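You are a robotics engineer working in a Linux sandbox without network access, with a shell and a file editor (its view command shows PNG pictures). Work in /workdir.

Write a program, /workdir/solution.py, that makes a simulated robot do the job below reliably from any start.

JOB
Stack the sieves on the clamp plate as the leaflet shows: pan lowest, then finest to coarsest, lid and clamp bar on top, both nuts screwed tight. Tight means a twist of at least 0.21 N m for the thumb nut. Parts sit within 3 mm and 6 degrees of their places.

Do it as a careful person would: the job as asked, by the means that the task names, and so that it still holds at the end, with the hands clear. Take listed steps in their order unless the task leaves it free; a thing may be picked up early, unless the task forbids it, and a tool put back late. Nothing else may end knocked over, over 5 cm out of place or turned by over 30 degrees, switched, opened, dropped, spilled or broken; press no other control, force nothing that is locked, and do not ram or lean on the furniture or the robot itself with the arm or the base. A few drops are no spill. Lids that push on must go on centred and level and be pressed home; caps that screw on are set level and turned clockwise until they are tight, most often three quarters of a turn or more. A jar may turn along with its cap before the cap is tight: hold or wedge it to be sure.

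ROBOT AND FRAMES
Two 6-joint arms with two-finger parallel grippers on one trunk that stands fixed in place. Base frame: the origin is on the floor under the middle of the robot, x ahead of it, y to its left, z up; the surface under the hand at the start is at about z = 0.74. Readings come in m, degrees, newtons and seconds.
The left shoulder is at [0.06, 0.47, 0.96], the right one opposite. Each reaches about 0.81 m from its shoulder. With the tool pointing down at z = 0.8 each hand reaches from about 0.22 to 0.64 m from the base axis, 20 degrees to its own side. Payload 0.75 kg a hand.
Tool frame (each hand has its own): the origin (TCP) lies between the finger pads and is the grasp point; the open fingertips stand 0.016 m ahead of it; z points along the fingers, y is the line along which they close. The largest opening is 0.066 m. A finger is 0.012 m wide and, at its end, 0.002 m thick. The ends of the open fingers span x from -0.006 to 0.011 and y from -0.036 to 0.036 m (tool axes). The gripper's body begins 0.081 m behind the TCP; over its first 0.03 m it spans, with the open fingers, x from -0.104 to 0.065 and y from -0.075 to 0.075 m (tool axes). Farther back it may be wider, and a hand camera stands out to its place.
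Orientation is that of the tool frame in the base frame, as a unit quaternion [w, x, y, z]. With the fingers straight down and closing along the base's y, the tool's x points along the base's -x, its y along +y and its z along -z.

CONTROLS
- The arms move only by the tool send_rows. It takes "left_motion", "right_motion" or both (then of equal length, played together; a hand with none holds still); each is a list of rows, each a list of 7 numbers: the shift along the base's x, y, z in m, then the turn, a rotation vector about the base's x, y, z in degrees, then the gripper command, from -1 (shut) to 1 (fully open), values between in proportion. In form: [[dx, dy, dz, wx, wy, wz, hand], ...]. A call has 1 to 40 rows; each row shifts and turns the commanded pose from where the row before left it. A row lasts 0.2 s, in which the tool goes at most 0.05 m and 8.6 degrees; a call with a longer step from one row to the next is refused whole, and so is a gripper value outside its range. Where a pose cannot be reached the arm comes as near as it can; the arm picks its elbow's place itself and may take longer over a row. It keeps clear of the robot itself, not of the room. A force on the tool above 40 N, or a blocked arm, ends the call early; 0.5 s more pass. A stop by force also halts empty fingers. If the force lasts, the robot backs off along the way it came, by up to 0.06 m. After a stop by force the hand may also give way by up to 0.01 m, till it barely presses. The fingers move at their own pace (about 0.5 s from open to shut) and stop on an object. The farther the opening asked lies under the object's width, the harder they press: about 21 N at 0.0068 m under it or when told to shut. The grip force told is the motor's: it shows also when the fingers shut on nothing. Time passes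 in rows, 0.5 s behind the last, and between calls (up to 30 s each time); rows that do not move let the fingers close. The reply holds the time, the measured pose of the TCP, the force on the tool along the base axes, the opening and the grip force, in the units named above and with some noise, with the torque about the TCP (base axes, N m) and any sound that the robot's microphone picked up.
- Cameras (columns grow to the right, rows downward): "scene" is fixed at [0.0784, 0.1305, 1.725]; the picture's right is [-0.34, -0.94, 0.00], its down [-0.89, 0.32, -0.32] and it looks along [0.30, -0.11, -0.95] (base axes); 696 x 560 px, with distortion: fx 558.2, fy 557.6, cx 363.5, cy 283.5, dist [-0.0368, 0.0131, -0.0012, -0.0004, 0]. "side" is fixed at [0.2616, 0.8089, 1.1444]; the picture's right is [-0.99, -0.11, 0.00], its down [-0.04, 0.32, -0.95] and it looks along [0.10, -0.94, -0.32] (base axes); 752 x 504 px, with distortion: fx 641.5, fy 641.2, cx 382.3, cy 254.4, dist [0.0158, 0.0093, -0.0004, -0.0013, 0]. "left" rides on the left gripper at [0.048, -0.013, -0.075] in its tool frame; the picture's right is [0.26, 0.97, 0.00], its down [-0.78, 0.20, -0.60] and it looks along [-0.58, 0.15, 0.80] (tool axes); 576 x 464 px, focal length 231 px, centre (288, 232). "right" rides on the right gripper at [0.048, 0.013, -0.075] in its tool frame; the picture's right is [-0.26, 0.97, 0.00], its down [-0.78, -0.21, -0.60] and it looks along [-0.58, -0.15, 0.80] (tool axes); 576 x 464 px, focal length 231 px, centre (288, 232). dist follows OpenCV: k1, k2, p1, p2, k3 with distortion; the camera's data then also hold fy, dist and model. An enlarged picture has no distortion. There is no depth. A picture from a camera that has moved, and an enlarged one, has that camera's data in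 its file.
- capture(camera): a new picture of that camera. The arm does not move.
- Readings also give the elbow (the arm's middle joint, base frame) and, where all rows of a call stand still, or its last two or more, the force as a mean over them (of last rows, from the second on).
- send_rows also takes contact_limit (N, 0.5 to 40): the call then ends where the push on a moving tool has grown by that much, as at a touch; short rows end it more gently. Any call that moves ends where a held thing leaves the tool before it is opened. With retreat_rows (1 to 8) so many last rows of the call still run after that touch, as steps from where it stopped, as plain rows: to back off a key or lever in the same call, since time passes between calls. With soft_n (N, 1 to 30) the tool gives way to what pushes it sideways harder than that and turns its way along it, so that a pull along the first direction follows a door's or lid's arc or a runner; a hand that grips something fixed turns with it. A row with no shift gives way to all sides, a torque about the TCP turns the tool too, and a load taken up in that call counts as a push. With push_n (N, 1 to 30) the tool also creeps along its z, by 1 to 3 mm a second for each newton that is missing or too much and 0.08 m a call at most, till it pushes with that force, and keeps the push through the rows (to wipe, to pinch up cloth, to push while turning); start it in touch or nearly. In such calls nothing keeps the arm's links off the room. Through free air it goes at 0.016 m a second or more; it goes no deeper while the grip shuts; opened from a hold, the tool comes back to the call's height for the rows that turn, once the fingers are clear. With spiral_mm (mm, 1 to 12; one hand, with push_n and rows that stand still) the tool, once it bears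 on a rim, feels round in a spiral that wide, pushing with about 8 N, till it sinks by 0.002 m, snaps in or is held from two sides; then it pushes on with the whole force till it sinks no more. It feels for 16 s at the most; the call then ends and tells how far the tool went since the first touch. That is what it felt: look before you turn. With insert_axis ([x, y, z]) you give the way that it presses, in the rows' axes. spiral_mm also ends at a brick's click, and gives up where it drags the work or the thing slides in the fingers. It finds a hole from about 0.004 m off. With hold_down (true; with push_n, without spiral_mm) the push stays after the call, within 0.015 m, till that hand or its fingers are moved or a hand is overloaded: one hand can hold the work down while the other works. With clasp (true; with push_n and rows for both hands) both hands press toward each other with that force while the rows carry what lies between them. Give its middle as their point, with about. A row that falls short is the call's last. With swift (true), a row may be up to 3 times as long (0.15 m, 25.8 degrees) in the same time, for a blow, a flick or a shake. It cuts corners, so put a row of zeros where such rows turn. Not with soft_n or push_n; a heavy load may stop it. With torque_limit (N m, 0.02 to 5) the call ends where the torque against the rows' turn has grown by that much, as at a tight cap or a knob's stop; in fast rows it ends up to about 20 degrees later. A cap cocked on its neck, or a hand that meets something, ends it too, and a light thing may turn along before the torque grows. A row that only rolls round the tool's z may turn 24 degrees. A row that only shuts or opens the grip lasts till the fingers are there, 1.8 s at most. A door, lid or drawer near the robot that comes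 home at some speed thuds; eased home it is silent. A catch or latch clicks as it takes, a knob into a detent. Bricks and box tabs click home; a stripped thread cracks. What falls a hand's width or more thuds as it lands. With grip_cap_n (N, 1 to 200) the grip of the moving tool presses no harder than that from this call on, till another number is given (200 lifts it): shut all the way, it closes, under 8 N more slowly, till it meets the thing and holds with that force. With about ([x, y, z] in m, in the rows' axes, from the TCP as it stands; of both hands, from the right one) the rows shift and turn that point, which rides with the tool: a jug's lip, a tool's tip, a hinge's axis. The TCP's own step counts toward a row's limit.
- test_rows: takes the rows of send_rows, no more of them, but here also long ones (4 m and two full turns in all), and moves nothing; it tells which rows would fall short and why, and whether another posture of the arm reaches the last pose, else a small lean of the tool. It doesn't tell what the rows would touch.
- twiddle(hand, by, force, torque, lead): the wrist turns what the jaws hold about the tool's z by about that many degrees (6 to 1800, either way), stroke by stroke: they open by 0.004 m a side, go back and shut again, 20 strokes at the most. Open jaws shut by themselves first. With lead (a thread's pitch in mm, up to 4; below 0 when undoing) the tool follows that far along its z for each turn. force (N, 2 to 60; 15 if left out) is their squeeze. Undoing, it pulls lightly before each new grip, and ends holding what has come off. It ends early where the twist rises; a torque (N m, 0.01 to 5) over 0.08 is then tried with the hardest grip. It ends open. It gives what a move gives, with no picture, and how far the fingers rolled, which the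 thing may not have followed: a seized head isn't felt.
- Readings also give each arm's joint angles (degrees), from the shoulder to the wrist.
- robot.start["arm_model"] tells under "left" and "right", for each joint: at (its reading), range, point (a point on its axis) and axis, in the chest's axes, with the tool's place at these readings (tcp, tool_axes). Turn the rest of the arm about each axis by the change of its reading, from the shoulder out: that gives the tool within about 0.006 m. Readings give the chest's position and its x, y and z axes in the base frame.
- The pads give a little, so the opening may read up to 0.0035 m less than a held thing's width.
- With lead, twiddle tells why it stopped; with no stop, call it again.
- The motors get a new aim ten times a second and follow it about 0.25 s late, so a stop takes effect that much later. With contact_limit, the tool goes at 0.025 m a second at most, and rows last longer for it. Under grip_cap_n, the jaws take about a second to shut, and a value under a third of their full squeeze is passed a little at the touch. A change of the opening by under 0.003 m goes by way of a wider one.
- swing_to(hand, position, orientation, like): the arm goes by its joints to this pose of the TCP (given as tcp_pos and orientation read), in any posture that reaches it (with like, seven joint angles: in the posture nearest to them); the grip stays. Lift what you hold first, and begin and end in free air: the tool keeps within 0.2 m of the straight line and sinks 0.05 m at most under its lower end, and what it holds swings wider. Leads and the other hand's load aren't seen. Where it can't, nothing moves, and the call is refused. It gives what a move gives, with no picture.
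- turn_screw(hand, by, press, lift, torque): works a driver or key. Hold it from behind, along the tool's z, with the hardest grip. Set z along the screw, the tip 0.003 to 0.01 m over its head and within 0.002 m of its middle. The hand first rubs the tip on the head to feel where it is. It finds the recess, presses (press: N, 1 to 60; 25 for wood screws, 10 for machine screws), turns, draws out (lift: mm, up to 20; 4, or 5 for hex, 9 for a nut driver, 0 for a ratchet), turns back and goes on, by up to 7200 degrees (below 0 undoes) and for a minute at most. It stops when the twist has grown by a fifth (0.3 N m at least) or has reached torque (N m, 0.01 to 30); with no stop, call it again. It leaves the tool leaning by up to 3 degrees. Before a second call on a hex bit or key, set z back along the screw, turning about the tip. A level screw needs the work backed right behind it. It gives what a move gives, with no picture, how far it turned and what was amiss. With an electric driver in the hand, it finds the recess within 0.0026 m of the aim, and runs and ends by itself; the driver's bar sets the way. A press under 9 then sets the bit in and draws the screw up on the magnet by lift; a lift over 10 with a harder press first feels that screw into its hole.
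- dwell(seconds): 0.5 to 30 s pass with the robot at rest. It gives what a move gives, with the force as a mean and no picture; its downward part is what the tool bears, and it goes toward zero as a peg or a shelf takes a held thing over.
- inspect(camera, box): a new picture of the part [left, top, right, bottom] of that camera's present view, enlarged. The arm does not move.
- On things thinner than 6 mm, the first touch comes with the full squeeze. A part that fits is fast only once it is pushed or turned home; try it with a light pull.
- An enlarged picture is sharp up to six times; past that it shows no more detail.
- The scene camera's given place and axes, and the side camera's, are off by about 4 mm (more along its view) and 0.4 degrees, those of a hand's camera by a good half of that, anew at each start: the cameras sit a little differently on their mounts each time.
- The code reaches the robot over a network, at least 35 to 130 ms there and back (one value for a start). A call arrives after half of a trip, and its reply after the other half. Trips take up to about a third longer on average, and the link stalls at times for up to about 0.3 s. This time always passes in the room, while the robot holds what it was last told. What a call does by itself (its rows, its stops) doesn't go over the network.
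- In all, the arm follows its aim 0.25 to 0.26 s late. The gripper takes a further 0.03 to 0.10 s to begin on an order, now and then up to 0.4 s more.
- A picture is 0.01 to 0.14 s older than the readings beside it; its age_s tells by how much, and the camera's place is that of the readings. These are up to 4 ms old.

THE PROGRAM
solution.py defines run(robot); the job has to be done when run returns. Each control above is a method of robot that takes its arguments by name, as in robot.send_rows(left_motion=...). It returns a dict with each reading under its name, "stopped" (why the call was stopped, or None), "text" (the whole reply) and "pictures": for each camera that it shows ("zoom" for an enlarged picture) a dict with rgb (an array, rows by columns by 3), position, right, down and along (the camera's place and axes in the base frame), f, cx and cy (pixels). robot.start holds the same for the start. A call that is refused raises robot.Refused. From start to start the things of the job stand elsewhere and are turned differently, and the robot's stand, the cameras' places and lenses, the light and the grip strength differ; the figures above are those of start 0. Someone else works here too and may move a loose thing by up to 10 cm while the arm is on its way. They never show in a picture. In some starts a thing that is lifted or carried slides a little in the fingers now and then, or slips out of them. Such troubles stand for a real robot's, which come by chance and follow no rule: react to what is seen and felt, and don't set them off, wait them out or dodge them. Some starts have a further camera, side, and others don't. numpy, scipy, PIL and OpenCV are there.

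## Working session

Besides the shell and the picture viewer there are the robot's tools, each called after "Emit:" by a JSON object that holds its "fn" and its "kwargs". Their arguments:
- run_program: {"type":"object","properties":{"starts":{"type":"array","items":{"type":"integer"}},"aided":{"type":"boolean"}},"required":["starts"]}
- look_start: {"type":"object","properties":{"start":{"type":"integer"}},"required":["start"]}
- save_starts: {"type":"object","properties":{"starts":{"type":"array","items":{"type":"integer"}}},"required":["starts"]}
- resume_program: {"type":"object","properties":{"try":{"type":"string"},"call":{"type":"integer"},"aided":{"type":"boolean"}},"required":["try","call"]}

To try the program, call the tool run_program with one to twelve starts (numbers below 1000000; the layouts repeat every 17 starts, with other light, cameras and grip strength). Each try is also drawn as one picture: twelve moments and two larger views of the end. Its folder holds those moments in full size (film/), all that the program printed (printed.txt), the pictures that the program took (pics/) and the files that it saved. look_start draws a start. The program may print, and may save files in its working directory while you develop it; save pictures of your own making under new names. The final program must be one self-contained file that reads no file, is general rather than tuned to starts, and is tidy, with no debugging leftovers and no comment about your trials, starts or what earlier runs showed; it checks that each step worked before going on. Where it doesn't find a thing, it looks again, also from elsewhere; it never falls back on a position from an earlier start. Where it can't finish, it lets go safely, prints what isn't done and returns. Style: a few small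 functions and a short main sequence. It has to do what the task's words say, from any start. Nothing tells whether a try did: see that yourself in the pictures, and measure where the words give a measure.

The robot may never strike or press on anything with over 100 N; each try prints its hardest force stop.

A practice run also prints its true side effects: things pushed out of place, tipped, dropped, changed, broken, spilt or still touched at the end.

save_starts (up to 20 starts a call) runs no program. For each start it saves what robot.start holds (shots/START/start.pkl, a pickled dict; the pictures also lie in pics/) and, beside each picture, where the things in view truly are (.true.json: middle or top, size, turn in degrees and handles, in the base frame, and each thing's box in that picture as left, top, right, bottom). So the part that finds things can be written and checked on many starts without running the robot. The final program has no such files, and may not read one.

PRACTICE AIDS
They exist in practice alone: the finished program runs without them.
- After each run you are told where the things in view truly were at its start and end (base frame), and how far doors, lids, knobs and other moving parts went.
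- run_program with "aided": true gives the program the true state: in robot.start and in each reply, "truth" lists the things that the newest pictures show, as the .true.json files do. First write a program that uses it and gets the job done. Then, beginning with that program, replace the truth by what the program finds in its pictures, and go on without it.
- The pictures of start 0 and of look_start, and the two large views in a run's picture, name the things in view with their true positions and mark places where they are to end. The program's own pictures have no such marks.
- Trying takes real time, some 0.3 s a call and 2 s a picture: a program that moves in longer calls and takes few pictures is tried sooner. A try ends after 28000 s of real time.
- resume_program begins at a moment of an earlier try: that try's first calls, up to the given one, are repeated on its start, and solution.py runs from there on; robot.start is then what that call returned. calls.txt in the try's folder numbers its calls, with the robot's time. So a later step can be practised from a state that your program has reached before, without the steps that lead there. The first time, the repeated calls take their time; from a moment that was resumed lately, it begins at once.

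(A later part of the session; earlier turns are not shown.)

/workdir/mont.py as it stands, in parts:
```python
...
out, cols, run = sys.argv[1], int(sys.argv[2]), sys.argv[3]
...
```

```bash
cd /workdir && python3 - <<'E'
import re
n=0;out=[]
for l in open('runs/051_start235/calls.txt'):
    p=l.split()
    if p[3] in('capture','inspect'):
        n+=1
        if 270<int(p[0])<520: out.append((n,p[0],p[1],p[3][0]))
print(out)
E
ls runs/051_start235/pics/*.png | sed 's/.*\///' | sort -n | sed -n '85,190p' | tr '\n' ' '; cat mont.py
```

```text
[(91, '272', '553.4', 'c'), (92, '273', '553.5', 'i'), (93, '276', '562.9', 'c'), (94, '278', '565.0', 'c'), (95, '288', '577.2', 'c'), (96, '292', '586.4', 'c'), (97, '293', '586.8', 'c'), (98, '331', '640.9', 'c'), (99, '332', '641.0', 'i'), (100, '333', '641.9', 'c'), (101, '334', '642.2', 'i'), (102, '335', '652.3', 'i'), (103, '336', '662.6', 'i'), (104, '337', '673.9', 'i'), (105, '338', '684.1', 'i'), (106, '339', '685.0', 'i'), (107, '340', '686.5', 'i'), (108, '343', '694.7', 'c'), (109, '346', '705.9', 'c'), (110, '347', '706.0', 'i'), (111, '348', '706.7', 'c'), (112, '349', '707.0', 'i'), (113, '350', '715.4', 'i'), (114, '351', '722.6', 'i'), (115, '352', '731.2', 'i'), (116, '353', '741.7', 'i'), (117, '354', '742.4', 'i'), (118, '355', '744.1', 'i'), (119, '356', '744.9', 'c'), (120, '357', '745.3', 'c'), (121, '358', '745.5', 'i'), (122, '359', '749.6', 'i'), (123, '360', '754.4', 'i'), (124, '363', '766.8', 'c'), (125, '364', '767.2', 'i'), (126, '365', '772.7', 'i'), (127, '366', '777.4', 'i'), (128, '368', '788.5', 'c'), (129, '369', '788.9', 'i'), (130, '370', '794.2', 'i'), (131, '371', '801.0', 'i'), (132, '373', '813.0', 'c'), (133, '374', '813.3', 'i'), (134, '375', '819.9', 'i'), (135, '376', '826.5', 'i'),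 (136, '379', '839.1', 'c'), (137, '380', '839.4', 'i'), (138, '381', '845.9', 'i'), (139, '382', '854.2', 'i'), (140, '383', '862.0', 'c'), (141, '386', '869.1', 'c'), (142, '387', '869.6', 'i'), (143, '388', '875.2', 'i'), (144, '389', '883.4', 'i'), (145, '392', '900.5', 'c'), (146, '393', '900.7', 'i'), (147, '394', '904.8', 'i'), (148, '395', '910.3', 'i'), (149, '397', '919.0', 'c'), (150, '398', '919.3', 'i'), (151, '399', '926.1', 'i'), (152, '400', '930.0', 'i'), (153, '403', '941.4', 'c'), (154, '404', '941.7', 'i'), (155, '405', '947.6', 'i'), (156, '408', '972.2', 'c'), (157, '409', '972.4', 'i'), (158, '410', '973.4', 'c'), (159, '411', '973.7', 'i'), (160, '412', '988.0', 'i'), (161, '413', '1001.1', 'i'), (162, '414', '1013.0', 'i'), (163, '415', '1024.5', 'i'), (164, '416', '1025.2', 'i'), (165, '417', '1027.4', 'i'), (166, '420', '1036.4', 'c'), (167, '422', '1045.3', 'c'), (168, '428', '1052.5', 'c'), (169, '432', '1058.7', 'c'), (170, '433', '1059.2', 'c'), (171, '446', '1074.5', 'c'), (172, '450', '1084.6', 'c'), (173, '451', '1084.8', 'i'), (174, '454', '1092.2', 'c'), (175, '456', '1095.0', 'c'), (176, '466', '1107.0', 'c'), (177, '470', '1118.0', 'c'), (178, '471', '1118.5', 'c'), (179, '481', '1130.6', 'c'), (180, '484', '1138.6', 'c'), (181, '485', '1138.8', 'i'), (182, '488', '1148.2', 'c'), (183, '492', '1156.4', 'c'), (184, '494', '1158.8', 'c'), (185, '500', '1166.0', 'c'), (186, '504', '1174.4', 'c')]
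253_left.png 268_left.png 273_scene.png 274_zoom.png 277_left.png 279_left.png 288_left.png 293_left.png 294_left.png 310_left.png 315_scene.png 316_zoom.png 319_left.png 321_left.png 331_left.png 336_left.png 337_left.png 376_scene.png 377_zoom.png 378_scene.png 379_zoom.png 380_zoom.png 381_zoom.png 382_zoom.png 383_zoom.png 385_zoom.png 386_zoom.png 389_right.png 392_scene.png 393_zoom.png 394_scene.png 395_zoom.png 396_zoom.png 397_zoom.png 398_zoom.png 399_zoom.png 400_zoom.png 401_zoom.png 403_left.png 404_left.png 405_zoom.png 406_zoom.png 407_zoom.png 410_left.png 411_zoom.png 412_zoom.png 413_zoom.png 416_left.png 417_zoom.png 418_zoom.png 419_zoom.png 421_left.png 422_zoom.png 423_zoom.png 424_zoom.png 428_left.png 429_zoom.png 430_zoom.png 431_zoom.png 432_right.png 435_right.png 436_zoom.png 437_zoom.png 438_zoom.png 442_right.png 443_zoom.png 444_zoom.png 445_zoom.png 447_right.png 448_zoom.png 449_zoom.png 450_zoom.png 454_right.png 455_zoom.png 456_zoom.png 459_scene.png 460_zoom.png 461_scene.png 462_zoom.png 463_zoom.png 464_zoom.png 465_zoom.png 466_zoom.png 467_zoom.png 469_zoom.png 472_right.png 474_right.png 480_right.png 484_right.png 485_right.png 498_right.png 503_scene.png 504_zoom.png 507_left.png 509_left.png 519_left.png 523_left.png 524_left.png 534_left.png 537_scene.png 538_zoom.png 541_left.png 545_left.png 547_left.png 553_left.png 557_left.png import sys,glob
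from PIL import Image, ImageDraw
out, cols, run = sys.argv[1], int(sys.argv[2]), sys.argv[3]
fs = [glob.glob(f'runs/{run}/pics/{int(n):03d}_*.png')[0] for n in sys.argv[4:]]
W = 1600//cols; H = W*464//576
im = Image.new("RGB", (W*cols, H*((len(fs)+cols-1)//cols)))
import json
for i, f in enumerate(fs):
    p = Image.open(f).convert("RGB").resize((W, H))
    if json.load(open(f[:-4]+'.json'))['position'][2]<1.4: p=p.rotate(180)
    ImageDraw.Draw(p).text((4, 4), f.split("/")[-1], fill=(255, 0, 255))
    im.paste(p, (W*(i % cols), H*(i//cols)))
im.save(out)
```

```bash
cd /workdir && python3 mont.py /tmp/m.png 4 051_start235 319 321 331 336 337 377 379 389 393 403 410 460 462 472 474 480
```

```text
(no output)
```

View /tmp/m.png

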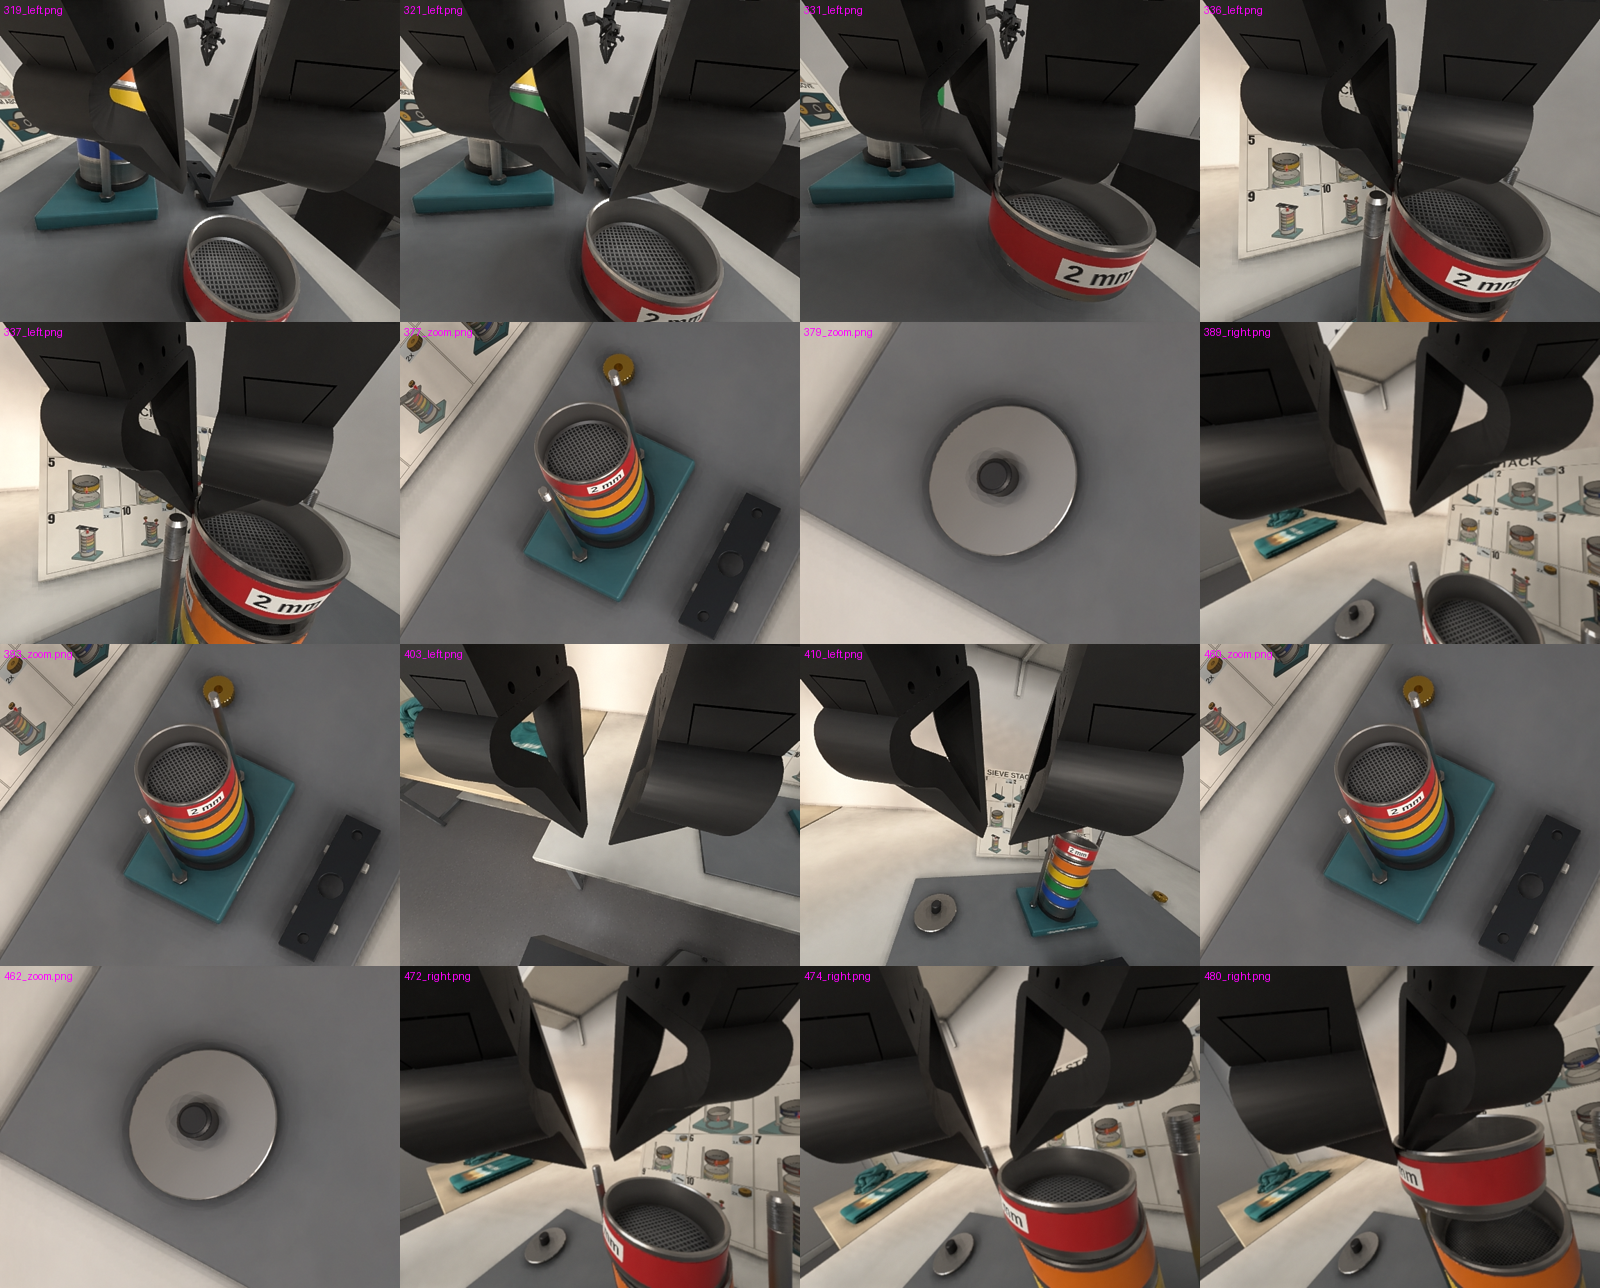

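```bash
cd /workdir && sed -n 1,520p solution.py
```

```text
"""Stacks pan, sieves, lid and clamp bar on the clamp plate and screws both thumb nuts tight.

The scene camera finds the parts. The hand cameras fit edge models of the parts, the plate and
the fingers, which tells where the hands and what they hold truly are. Poses are 4x4 matrices.
"""
import contextlib
import itertools
from dataclasses import dataclass, field, replace

import cv2
import numpy as np
from numpy.linalg import inv, norm
from scipy.optimize import linear_sum_assignment
from scipy.spatial.transform import Rotation

MM, DEG = 0.001, np.pi / 180
UP = np.array([0.0, 0.0, 1.0])


class Trouble(Exception):
    """A step didn't work."""


def best(options):
    """The option whose first entry, its merit, is the highest."""
    return max(options, key=lambda option: option[0])


# ---------------------------------------------------------------- poses

def pose(R=np.eye(3), p=(0, 0, 0)):
    T = np.eye(4)
    T[:3, :3], T[:3, 3] = R, p
    return T


def shift(x=0.0, y=0.0, z=0.0):
    return pose(p=(x, y, z))


def turn(axis, angle):
    i, j = {"x": (1, 2), "y": (2, 0), "z": (0, 1)}[axis]
    T = np.tile(np.eye(4), np.shape(angle) + (1, 1))
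    T[..., i, i] = T[..., j, j] = np.cos(angle)
    T[..., j, i], T[..., i, j] = np.sin(angle), -np.sin(angle)
    return T


def apply(T, points):
    return np.asarray(points) @ T[:3, :3].T + T[:3, 3]


def moved(T, step):
    """T shifted by step[:3] and turned about its own origin by step[3:], in the outer axes."""
    return pose(Rotation.from_rotvec(step[3:]).as_matrix() @ T[:3, :3], T[:3, 3] + step[:3])


def step_to(A, B):
    return np.r_[B[:3, 3] - A[:3, 3], Rotation.from_matrix(B[:3, :3] @ A[:3, :3].T).as_rotvec()]


def lever(arm):
    """Turns a small step of a body about one point into its step about that point plus arm."""
    J = np.eye(6)
    J[:3, 3:] = np.cross(np.eye(3), arm).T
    return J


def spread(place, angle):
    """Covariance of a step, from standard deviations in millimetres and degrees."""
    return np.diag(np.r_[np.ones(3) * place * MM, np.ones(3) * angle * DEG] ** 2)


def tilt(T):
    return np.arccos(np.clip(T[2, 2], -1, 1))


def bearing(v):
    return np.arctan2(v[1], v[0])


def level(T, z):
    return shift(*T[:2, 3], z) @ turn("z", bearing(T[:, 0]))


def line(A, B, pace=1.0):
    """Poses, one a row, on the straight way from A to B."""
    step = step_to(A, B)
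    count = int(max(norm(step[:3]) / 0.02, norm(step[3:]) / (5 * DEG)) / pace) + 1
    share = np.linspace(0, 1, count + 1)[1:, None]
    path = np.tile(A, (count, 1, 1))
    path[:, :3, :3] = Rotation.from_rotvec(share * step[3:]).as_matrix() @ A[:3, :3]
    path[:, :3, 3] += share * step[:3]
    return path


# ---------------------------------------------------------------- shapes

RIM, WALL, SIEVE_HEIGHT, SKIRT = 0.038, 0.0025, 0.032, 0.006
BOARD_HEIGHT, PLATE_HEIGHT, LID_HEIGHT, BAR_HEIGHT = 0.010, 0.018, 0.008, 0.008
ROD_Y, ROD_TOP, NUT_RADIUS, NUT_HEIGHT, PITCH = 0.054, 0.185, 0.015, 0.017, 0.00125
TABLE_TOP, BOARD_HALF = 0.74, np.array([0.145, 0.31])


@dataclass(eq=False)
class Shape:
    """A thing's looks and bulk. Its origin is the middle of its underside; of plate and board, of their top.

    circles: (y, z, radius); sides of upright cylinders: (y, low, high, radius); lines: point
    pairs; solids: (x, y, low, high, half length or radius, half width or None).
    """
    circles: list
    sides: list
    lines: list
    solids: list
    hollow: bool = False


def rectangle(x, z, half_x, half_y):
    corners = [(x + a * half_x, b * half_y, z) for a, b in ((-1, -1), (1, -1), (1, 1), (-1, 1))]
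    return [(corners[i - 1], corners[i]) for i in range(4)]


WALL_EDGES = [(0, 0.0316, 0.0378), (0, 0.0314, 0.0352), (0, 0.007, 0.0352), (0, 0.0064, 0.033)]
PAN = Shape(WALL_EDGES + [(0, SKIRT, 0.0378)], [(0, SKIRT, 0.031, RIM)], [],
            [(0, 0, SKIRT, SIEVE_HEIGHT, 0.0378, None)], hollow=True)
SIEVE = Shape(WALL_EDGES + [(0, 0.0285, RIM), (0, 0.0102, RIM)], PAN.sides, [], PAN.solids, hollow=True)
LID = Shape([(0, LID_HEIGHT, RIM), (0, 0.011, 0.009), (0, 0.026, 0.009), (0, 0.028, 0.00725)],
            [(0, 0.011, 0.026, 0.009)], [],
            [(0, 0, 0.005, LID_HEIGHT, RIM, None), (0, 0, LID_HEIGHT, 0.0262, 0.009, None)])
NUT = Shape([(0, NUT_HEIGHT, 0.0144), (0, NUT_HEIGHT, 0.00435), (0, 0.005, 0.0146)],
            [(0, 0.006, 0.016, NUT_RADIUS)], [], [(0, 0, 0.005, NUT_HEIGHT, 0.0144, None)])
# A nut the right way up, and one with its knurled edge in the same place but its collar on top.
NUT_LOOKS = (replace(NUT), Shape(NUT.circles[::2] + [(0, NUT_HEIGHT, 0.009), (0, 0.022, 0.009), (0, 0.022, 0.0052)],
                                 NUT.sides, [], NUT.solids + [(0, 0, NUT_HEIGHT, 0.022, 0.009, None)]))
BAR = Shape([(y, BAR_HEIGHT, r) for y, r in ((-ROD_Y, 0.0047), (0, 0.0117), (ROD_Y, 0.0047))], [],
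            rectangle(0, BAR_HEIGHT, 0.0178, 0.0678) + rectangle(0, 0, 0.0178, 0.0678)
            + [((x, y, 0), (x, y, BAR_HEIGHT)) for x in (-0.0178, 0.0178) for y in (-0.0678, 0.0678)],
            [(0, 0, 0, BAR_HEIGHT, 0.0178, 0.0678)])
STAND = Shape([(0, 0.007, 0.042), (0, 0, 0.042)]
              + [(y, ROD_TOP, 0.0027) for y in (-ROD_Y, ROD_Y)],
              [(y, 0.008, ROD_TOP - 0.002, 0.0038) for y in (-ROD_Y, ROD_Y)],
              rectangle(0, -0.001, 0.0496, 0.0746) + rectangle(0, 0.001 - PLATE_HEIGHT, 0.0496, 0.0746),
              [(0, 0, -PLATE_HEIGHT, -0.001, 0.0496, 0.0746), (0, 0, -0.001, 0.007, 0.042, None)]
              + [(0, y, 0, ROD_TOP, 0.0038, None) for y in (-ROD_Y, ROD_Y)])
BOARD = Shape([], [], rectangle(0, 0, *BOARD_HALF),
              [(0, 0, -0.1, 0, *BOARD_HALF), (0.3, 0, -0.1, -BOARD_HEIGHT, 0.7, 1.0)])
BAR_RESTS = Shape([], [], [], [(-0.095, y, 0, 0.009, 0.022, 0.004) for y in (-0.031, 0.031)])
BAR_HOME = shift(-0.095, 0, 0.009)
LEAFLET = Shape([], [], [], [(x + 0.1, 0, -0.1, z, 0.1, 0.33) for x, z in ((0.165, 0.05), (0.2, 0.12), (0.24, 0.26))])
TRUNK = Shape([], [], [], [(0, 0, -0.5, -0.125, 0.19, 0.7)])


def outline(shape, eye, f, gap=5.0):
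    """Points about gap pixels apart on the edges seen from eye, their tangents and edge numbers."""
    pieces = []
    for y, z, r in shape.circles:
        count = int(np.clip(2 * np.pi * r * f / norm(eye - (0, y, z)) / gap, 8, 90))
        a = np.arange(count) * 2 * np.pi / count
        pieces.append((np.c_[r * np.cos(a), y + r * np.sin(a), z + 0 * a], np.c_[-np.sin(a), np.cos(a), 0 * a]))
    lines = []
    for (y, low, high, r), side in itertools.product(shape.sides, (-1, 1)):
        toward = eye[:2] - (0, y)
        a = bearing(toward) + side * np.arccos(r / max(norm(toward), r))
        lines.append([(r * np.cos(a), y + r * np.sin(a), z) for z in (low, high)[::side]])
    for a, b in np.reshape(lines + shape.lines, (-1, 2, 3)):
        angle = norm((a - eye) / norm(a - eye) - (b - eye) / norm(b - eye))
        count = int(min(angle * f / gap, 40))
        pieces.append((a + np.outer(np.arange(count) + 0.5, b - a) / max(count, 1),
                       np.tile((b - a) / norm(b - a), (count, 1))))
    numbers = np.concatenate([np.full(len(p), i) for i, (p, _) in enumerate(pieces)])
    return np.vstack([p for p, _ in pieces]), np.vstack([t for _, t in pieces]), numbers


def hidden(points, eye, shape, T, grow=-0.0003):
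    """Which points the thing at T hides from eye."""
    start = apply(inv(T), points)
    ray = apply(inv(T), eye) - start + 1e-12
    result = np.zeros(len(points), bool)
    for x, y, low, high, a, b in shape.solids:
        p = start - (x, y, (low + high) / 2)
        half = np.array([a, b or a, (high - low) / 2]) + grow
        ends = np.sort([(-half - p) / ray, (half - p) / ray], axis=0)
        if b is None:
            rr, pr, pp = (ray[:, :2] ** 2).sum(1), (p * ray)[:, :2].sum(1), (p[:, :2] ** 2).sum(1)
            root = np.sqrt(np.maximum(pr ** 2 - rr * (pp - half[0] ** 2), 0))
            ends[:, :, 0] = ends[:, :, 1] = (-pr - root) / rr, (-pr + root) / rr
        cut = np.maximum(ends[0].max(1), 0) < np.minimum(ends[1].min(1), 1)
        if shape.hollow:
            cut &= (ends[0].max(1) > 0) | (ends[1, :, 0] < ends[1, :, 2])
        result |= cut
    return result


def distance(points, things):
    """Each point's distance from the nearest of the things, below zero inside."""
    nearest = np.full(points.shape[:-1], 1.0)
    for shape, T in things:
        local = apply(inv(T), points)
        for x, y, low, high, a, b in shape.solids:
            p = np.abs(local - (x, y, (low + high) / 2))
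            sideways = [np.hypot(p[..., 0], p[..., 1]) - a] if b is None else [p[..., 0] - a, p[..., 1] - b]
            d = np.array(sideways + [p[..., 2] - (high - low) / 2])
            nearest = np.minimum(nearest, norm(np.maximum(d, 0), axis=0) + np.minimum(d.max(0), 0))
    return nearest


def hull(shape):
    """Points on the outer edges of a thing."""
    _, _, _, high, a, b = shape.solids[0]
    if b is None:
        ring = [(a * np.cos(t), a * np.sin(t)) for t in np.arange(20) * np.pi / 10]
    else:
        ring = list(itertools.product((-a, 0, a), np.linspace(-b, b, 11)))
    return np.array([(x, y, z) for x, y in ring for z in (0, high)])


def bulk(shape):
    """Balls (x, y, z, radius) that fill a thing, so that no rod fits between them."""
    _, _, _, high, a, b = shape.solids[0]
    edge = hull(shape)
    core = edge[::2, :2] * (1 - high / 2 / np.array([a, b or a]))
    core = np.vstack([core, 0.6 * core[::2], 0.25 * core[::4]])
    return np.vstack([edge @ np.eye(3, 4), np.c_[core, np.full_like(core, high / 2)]])


# In the tool's frame: the middle of the fingertips; in millimetres, one shut finger's two long edges,
# its corners with some room to spare, and balls (x, y, z, radius) that fill the finger and the hand.
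TIPS = np.array([0.0025, 0.0, 0.015])
FINGER_EDGES = [(7.9, 2.5, 17.7), (17.2, 22.1, -27.8), (-2.3, 0.2, 16.2), (-25.5, 6.6, -48.2)]
FINGER_CORNERS = ([(9, -1, 18), (-4, -1, 18), (9, 3.5, 18), (19, 24, -28), (19, 3, -28), (-29, 5, -50)],
                  [(x, y, z) for x, z in ((18, -34), (24, -38), (26, -45), (19, -70), (-28, -50)) for y in (5, 26)])
FINGER_BALLS = [(0, 2, 13.5, 3), (5.5, 2, 13.5, 3), (-3, 4.5, 5, 4), (6.5, 4.5, 5, 4), (-6, 8, -8, 6), (7, 8, -8, 6),
                (-9, 12, -24, 9), (8, 12, -24, 9), (-15, 16, -45, 12), (14, 16, -45, 12), (0, 18, -68, 20)]
HAND_BALLS = ([(x, y, -94, 18) for x in (-10, 16) for y in range(-63, 64, 21)]
              + [(0, 0, z, 38) for z in (-122, -148, -174, -200)] + [(-80, 0, -110, 36), (-45, 0, -125, 22)])


def both_fingers(points, width):
    one = np.array(points) * MM
    one[:, 1] += width / 2
    other = one.copy()
    other[:, 1] *= -1
    return np.array([one, other])


# ---------------------------------------------------------------- fitting shapes to pictures

class View:
    """A picture, prepared for finding edges. T is the camera's pose."""

    def __init__(self, picture):
        self.f, self.centre = picture["f"], np.array([picture["cx"], picture["cy"]]) - 0.5
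        axes = np.c_[picture["right"], picture["down"], picture["along"]]
        self.T = pose(Rotation.from_matrix(axes).as_matrix(), picture["position"])
        self.rgb = np.ascontiguousarray(picture["rgb"])
        if picture.get("dist") is not None:
            (cx, cy), f = self.centre, self.f
            given, wanted = (np.array([[f, 0, cx], [0, fy, cy], [0, 0, 1]]) for fy in (picture["fy"], f))
            self.rgb = cv2.undistort(self.rgb, given, np.array(picture["dist"], float), None, wanted)
        self.size = np.array(self.rgb.shape[1::-1])
        self.blocked = np.zeros(self.rgb.shape[:2], np.uint8)
        tone = cv2.GaussianBlur(self.rgb.astype(np.float32), (0, 0), 0.6)
        light = cv2.GaussianBlur(tone.mean(2), (0, 0), 6)[..., None] + 30
        self.slope = [cv2.Scharr(tone, -1, *d, scale=1 / 32) / light for d in ((1, 0), (0, 1))]
        self.maps = {}

    def pixels(self, points):
        """Where points given in the camera's frame show."""
        return points[..., :2] / np.maximum(points[..., 2:], 1e-3) * self.f + self.centre

    def ray(self, pixel):
        return np.r_[(pixel - self.centre) / self.f, 1]

    def box(self, point, radius):
        """The part of the picture, of the picture's own shape, that holds a ball about this point."""
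        point = apply(inv(self.T), point)
        half = self.size / 2 * np.clip(2 * radius * self.f / point[2] / self.size[1], 1 / 6, 1)
        middle = np.clip(self.pixels(point), half, self.size - half)
        return np.r_[middle - half, middle + half].round().astype(int).tolist()

    def shows(self, points, margin=3):
        px = self.pixels(points)
        inside = (points[:, 2] > 0.015) & (px > margin).all(1) & (px < self.size - 1 - margin).all(1)
        u, v = np.clip(px, 0, self.size - 1).astype(int).T
        return inside & (self.blocked[v, u] == 0)

    def strength(self, gx, gy, nx, ny):
        """Contrast across an edge with this normal, less the contrast along it."""
        across, along = norm(gx * nx + gy * ny, axis=-1), norm(gx * ny - gy * nx, axis=-1)
        return np.maximum(across - 1.2 * along, 0)

    def edge_map(self, reach):
        """For 12 directions, how good an edge lies within about reach pixels of each pixel."""
        if not self.maps:
            raw = np.array([self.strength(*self.slope, float(np.cos(a)), float(np.sin(a)))
                            for a in np.arange(12) * np.pi / 12])
            self.maps[0] = raw ** 2 / (raw ** 2 + 0.06 ** 2)
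        if reach not in self.maps:
            disc = cv2.getStructuringElement(cv2.MORPH_ELLIPSE, (reach | 1, reach | 1))
            self.maps[reach] = np.array([cv2.GaussianBlur(cv2.dilate(m, disc), (0, 0), 0.6 * reach)
                                         for m in self.maps[0] * (self.blocked == 0)])
        return self.maps[reach]


class Edges:
    """The visible edge points of some things, given in a frame whose pose in the camera is T."""

    def __init__(self, view, T, things, screens=(), margin=3, gap=5.0):
        eye, found = inv(T)[:3, 3], []
        for i, (shape, place) in enumerate(things):
            points, tangents, numbers = outline(shape, apply(inv(place), eye), view.f, gap)
            found.append(np.c_[apply(place, points), tangents @ place[:3, :3].T, numbers + 100 * i])
        found = np.vstack(found)
        found = found[view.shows(apply(T, found[:, :3]), margin)]
        for group, grow in ((things, -0.0003), (screens, 0.001)):
            for shape, place in group:
                found = found[~hidden(found[:, :3], eye, shape, place, grow)]
        self.view, self.points, self.tangents, self.numbers = view, found[:, :3], found[:, 3:6], found[:, 6].astype(int)

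    def project(self, T):
        """Pixels, unit normals, and the pixels' change with a step about the camera's origin."""
        c = apply(T, self.points)
        px = self.view.pixels(c)
        along = self.view.pixels(c + 1e-4 * self.tangents @ T[:3, :3].T) - px
        normal = np.c_[along[:, 1], -along[:, 0]] / (norm(along, axis=1, keepdims=True) + 1e-12)
        J = np.zeros((len(c), 2, 3))
        J[:, 0, 0] = J[:, 1, 1] = 1
        J[:, :, 2] = -c[:, :2] / c[:, 2:]
        J *= self.view.f / c[:, 2, None, None]
        return px, normal, np.concatenate([J, np.cross(c[:, None], J)], axis=2)

    def match(self, T, reach):
        """Each point's distance to the picture's nearest good edge, that edge's worth, and Jacobian."""
        px, normal, J = self.project(T)
        steps = np.arange(-2 * reach - 1, 2 * reach + 1.1, 0.5)
        grid = (px[:, None] + steps[:, None] * normal[:, None]).astype(np.float32)
        slopes = [cv2.remap(g, grid, None, cv2.INTER_CUBIC) for g in self.view.slope]
        s = self.view.strength(*slopes, normal[:, 0, None, None], normal[:, 1, None, None])
        left, mid, right = s[:, :-2], s[:, 1:-1], s[:, 2:]
        worth = mid ** 2 / (mid ** 2 + 0.04 ** 2) * (mid >= left) * (mid > right)
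        offset = steps[1:-1] + 0.25 * np.clip((right - left) / np.maximum(2 * mid - left - right, 1e-6), -1, 1)
        nearest = np.arange(len(px)), (worth * mid ** 0.3 * np.exp(-0.5 * (offset / reach) ** 2)).argmax(1)
        return offset[nearest], worth[nearest], np.einsum("ni,nij->nj", normal, J)


@dataclass
class Fit:
    """A fitted pose in the camera, the share found of so many edge points, and what the picture alone says."""
    T: np.ndarray
    score: float = 0.0
    count: int = 0
    info: np.ndarray = None
    pull: np.ndarray = None
    merit: float = -np.inf


def nudged(T, step):
    return moved(T, lever(T[:3, 3]) @ step)


def rough_poses(view, T, cov, things, screens):
    """The most promising poses around T, by random search on ever sharper edge maps."""
    edges = Edges(view, T, things, screens, gap=8.0)
    if len(edges.points) < 8:
        return [T]
    px, normal, J = (a[::len(a) // 300 + 1] for a in edges.project(T))
    bins = np.round(np.arctan2(normal[:, 1], normal[:, 0]) * 12 / np.pi).astype(int) % 12
    root = np.linalg.cholesky(cov)
    J = (J @ root).reshape(-1, 6).astype(np.float32)
    gains, axes = np.linalg.eigh(J.T @ J / len(px))
    gains, rng = np.sqrt(np.maximum(gains, 1e-9)), np.random.default_rng(0)
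    tries = np.vstack([np.zeros(6), 1.2 * rng.standard_normal((int(np.clip(gains[-1] * 200, 300, 4000)), 6))])
    for reach in [r for r in (8, 5, 3) if r < gains[-1]] + [2, 1, 1]:
        u, v = np.clip(px + 0.5 + (tries @ J.T).reshape(len(tries), -1, 2), 0, view.size - 1).astype(int).T
        merit = view.edge_map(reach)[bins[:, None], v, u].mean(0) - 0.003 * (tries ** 2).sum(1)
        tries, kept = tries[np.argsort(-merit)], []
        while len(tries) and len(kept) < 12:
            kept.append(tries[0])
            tries = tries[norm((tries - tries[0]) @ axes * gains, axis=1) > max(reach, 2)]
        jitter = rng.standard_normal((len(kept), 120, 6)) * np.minimum(0.45 * reach / gains, 0.6) @ axes.T
        tries = np.vstack([kept, (np.array(kept)[:, None] + jitter).reshape(-1, 6)])
    return [T] + [nudged(T, root @ k) for k in kept[:4]]


def refine(view, T, guess, cov, things, screens):
    """Robust least squares on the edges, from T, drawn toward guess as far as cov says."""
    for reach in (2.5, 1.5, 1.0):
        edges = Edges(view, T, things, screens)
        if len(edges.points) < 8:
            return Fit(guess)
        _, curve, count = np.unique(edges.numbers, return_inverse=True, return_counts=True)
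        for _ in range(3):
            offset, worth, J = edges.match(T, reach)
            weight = worth / (1 + (offset / reach) ** 2) ** 2 / (0.3 + 0.04 * count[curve])
            info, pull, away = J.T * weight @ J, J.T @ (weight * offset), lever(-guess[:3, 3]) @ step_to(guess, T)
            step = np.linalg.solve(info + inv(cov), pull - inv(cov) @ away)
            T = nudged(T, step)
    score = np.mean(worth * np.exp(-0.5 * offset ** 2))
    return Fit(T, score, len(worth), info, pull - info @ step, score - 0.003 * away @ inv(cov) @ away)


def fit(view, guess, cov, things, screens=()):
    """Fits things, rigid together, near guess. cov is that of a step about the camera's origin."""
    starts = rough_poses(view, guess, cov, things, screens)
    return max((refine(view, T, guess, cov, things, screens) for T in starts), key=lambda f: f.merit)


def into_camera(camera, point):
    """Turns a step about point, in the outer axes, into one about the camera, in its axes."""
    return np.kron(np.eye(2), camera[:3, :3].T) @ lever(camera[:3, 3] - point)


def locate(view, shape, T, doubt, screens=()):
    """Fits a thing near T, as near as doubt says in millimetres and degrees. Gives its score and pose."""
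    if shape is NUT:
        return best(locate(view, look, T, doubt, screens) for look in NUT_LOOKS)
    sizes, screens = spread(*doubt), [(screen, inv(T) @ place) for screen, place in screens]
    sizes[5, 5] *= 1 if shape.lines else 1e-4
    J = into_camera(view.T, apply(T, hull(shape).mean(0))) @ np.kron(np.eye(2), T[:3, :3])
    found = fit(view, inv(view.T) @ T, J @ sizes @ J.T, [(shape, np.eye(4))], screens)
    return found.score * min(found.count / 40, 1), view.T @ found.T


def photograph(robot, camera, box=None):
    """What a camera shows, or that part of it enlarged."""
    reply = robot.inspect(camera=camera, box=box) if box else robot.capture(camera=camera)
    return View(reply["pictures"]["zoom" if box else camera])


# ---------------------------------------------------------------- the arms

UPPER_ARM, FOREARM, HAND, KINK = 0.30585, 0.3, 0.19974, 0.19595
WIDEST = 0.066
# The joint ranges that are used: clear of the stops, of a straight elbow and of a straight wrist.
LOWEST, HIGHEST = np.array([[-120, -70, 36, -130, 12, -150], [120, 66, 168, 130, 120, 150]]) * DEG
STEADY_ELBOW = 62 * DEG  # With the elbow straighter than this, small moves get erratic.
# How far the joints' zeros, the shoulder's pose and the hand's pose may be from what the readings assume.
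ERROR_SIZES = np.r_[[2.2 * DEG] * 6, [7 * MM] * 3, [0.5 * DEG] * 3, [0.8 * MM] * 3, [0.2 * DEG] * 3]
SAG = spread(0.35, 0.08)
BIAS_LIMIT = np.r_[[0.025] * 3, [4 * DEG] * 3]


def links(q):
    """The frames of an arm's six links from its shoulder; the last one is the tool's."""
    a, b, c, d, e, f = np.moveaxis(q, -1, 0)
    steps = (turn("z", a), turn("y", b + KINK - np.pi / 2), shift(UPPER_ARM) @ turn("y", c - KINK),
             shift(FOREARM) @ turn("x", d), turn("y", e), turn("x", f) @ shift(HAND) @ turn("y", np.pi / 2))
    return list(itertools.accumulate(steps, np.matmul))


def solve(T):
    """The joint angles for tool poses from the shoulder; the elbow is straight where they are too far."""
    wrist = T[..., :3, 3] - HAND * T[..., :3, 2]
    far = norm(wrist, axis=-1)
    bend = np.arccos(np.clip((far ** 2 - UPPER_ARM ** 2 - FOREARM ** 2) / (2 * UPPER_ARM * FOREARM), -1, 1))
    rise = np.arcsin(wrist[..., 2] / far) + np.arctan2(FOREARM * np.sin(bend), UPPER_ARM + FOREARM * np.cos(bend))
    waist = np.arctan2(wrist[..., 1], wrist[..., 0])
    W = turn("y", rise - bend) @ turn("z", -waist) @ T @ turn("y", -np.pi / 2)
    return np.stack([waist, np.pi / 2 - rise - KINK, bend + KINK, np.arctan2(W[..., 1, 0], -W[..., 2, 0]),
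                     np.arccos(np.clip(W[..., 0, 0], -1, 1)), np.arctan2(W[..., 0, 1], W[..., 0, 2])], axis=-1)


def jacobian(q):
    frames = links(q)
    return np.array([lever(frames[-1][:3, 3] - F[:3, 3])[:, 3:] @ F[:3, axis]
                     for F, axis in zip(frames, (2, 1, 1, 0, 1, 2))]).T


def friction(q):
    """About how far each joint trails its command."""
    reach = norm(links(q)[-1][:2, 3])
    return np.array([0.15, max(1.85 * reach - 0.2, 0.4), 0.36, 0.15, 0.15, 0.08]) * DEG


def hand_at(point, heading, lean):
    """The tool with its fingertips at point, pointing down and, by lean, toward heading."""
    return pose(p=point) @ turn("z", heading) @ turn("y", np.pi - lean) @ pose(p=-TIPS)


class Arm:
    """An arm that is moved by true poses: it learns how its readings err and how its joints trail."""

    def __init__(self, robot, name):
        self.robot, self.name, self.side = robot, name, 1 if name == "left" else -1
        start = robot.start
        self.shoulder = pose(p=np.add(start["chest position"], start["arm_model"][name]["point"][1]))
        self.errors, self.error_cov, self.sightings = np.zeros(18), np.diag(ERROR_SIZES ** 2), []
        self.sag, self.bias = np.zeros(6), np.zeros(6)
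        self.opening, self.part, self.hold = WIDEST, None, None
        self.parking = hand_at(self.shoulder[:3, 3] + (0.2, 0.06 * self.side, 0.07), 0, 0)
        self.note(start)
        self.command, self.target = links(self.q)[-1], self.q
        self.lens = View(start["pictures"][name])
        self.mount = self.given_mount = inv(self.shoulder @ self.command) @ self.lens.T

    def note(self, reply):
        R = Rotation.from_quat(np.roll(reply[self.name + "_orientation"], -1)).as_matrix()
        self.q = solve(inv(self.shoulder) @ pose(R, reply[self.name + "_tcp_pos"]))
        self.width, self.reply = reply[self.name + "_width"], reply

    def ends(self):
        return moved(self.shoulder, self.errors[6:12]), moved(np.eye(4), self.errors[12:] + self.sag)

    def tool(self, q=None):
        """The tool's true pose at these readings, or now."""
        base, tip = self.ends()
        return base @ links((self.q if q is None else q) + self.errors[:6])[-1] @ tip

    def joints(self, T):
        """The readings at which the tool truly is at T."""
        base, tip = self.ends()
        return solve(inv(base) @ T @ inv(tip)) - self.errors[:6]

    def leeway(self, T):
        """How far the joints are from the ends of their ranges at these poses."""
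        q = self.joints(T)
        return np.minimum(np.minimum(q, q + self.errors[:6]) - LOWEST, HIGHEST - q).min(-1)

    def clearance(self, T, things, width, loaded=False):
```

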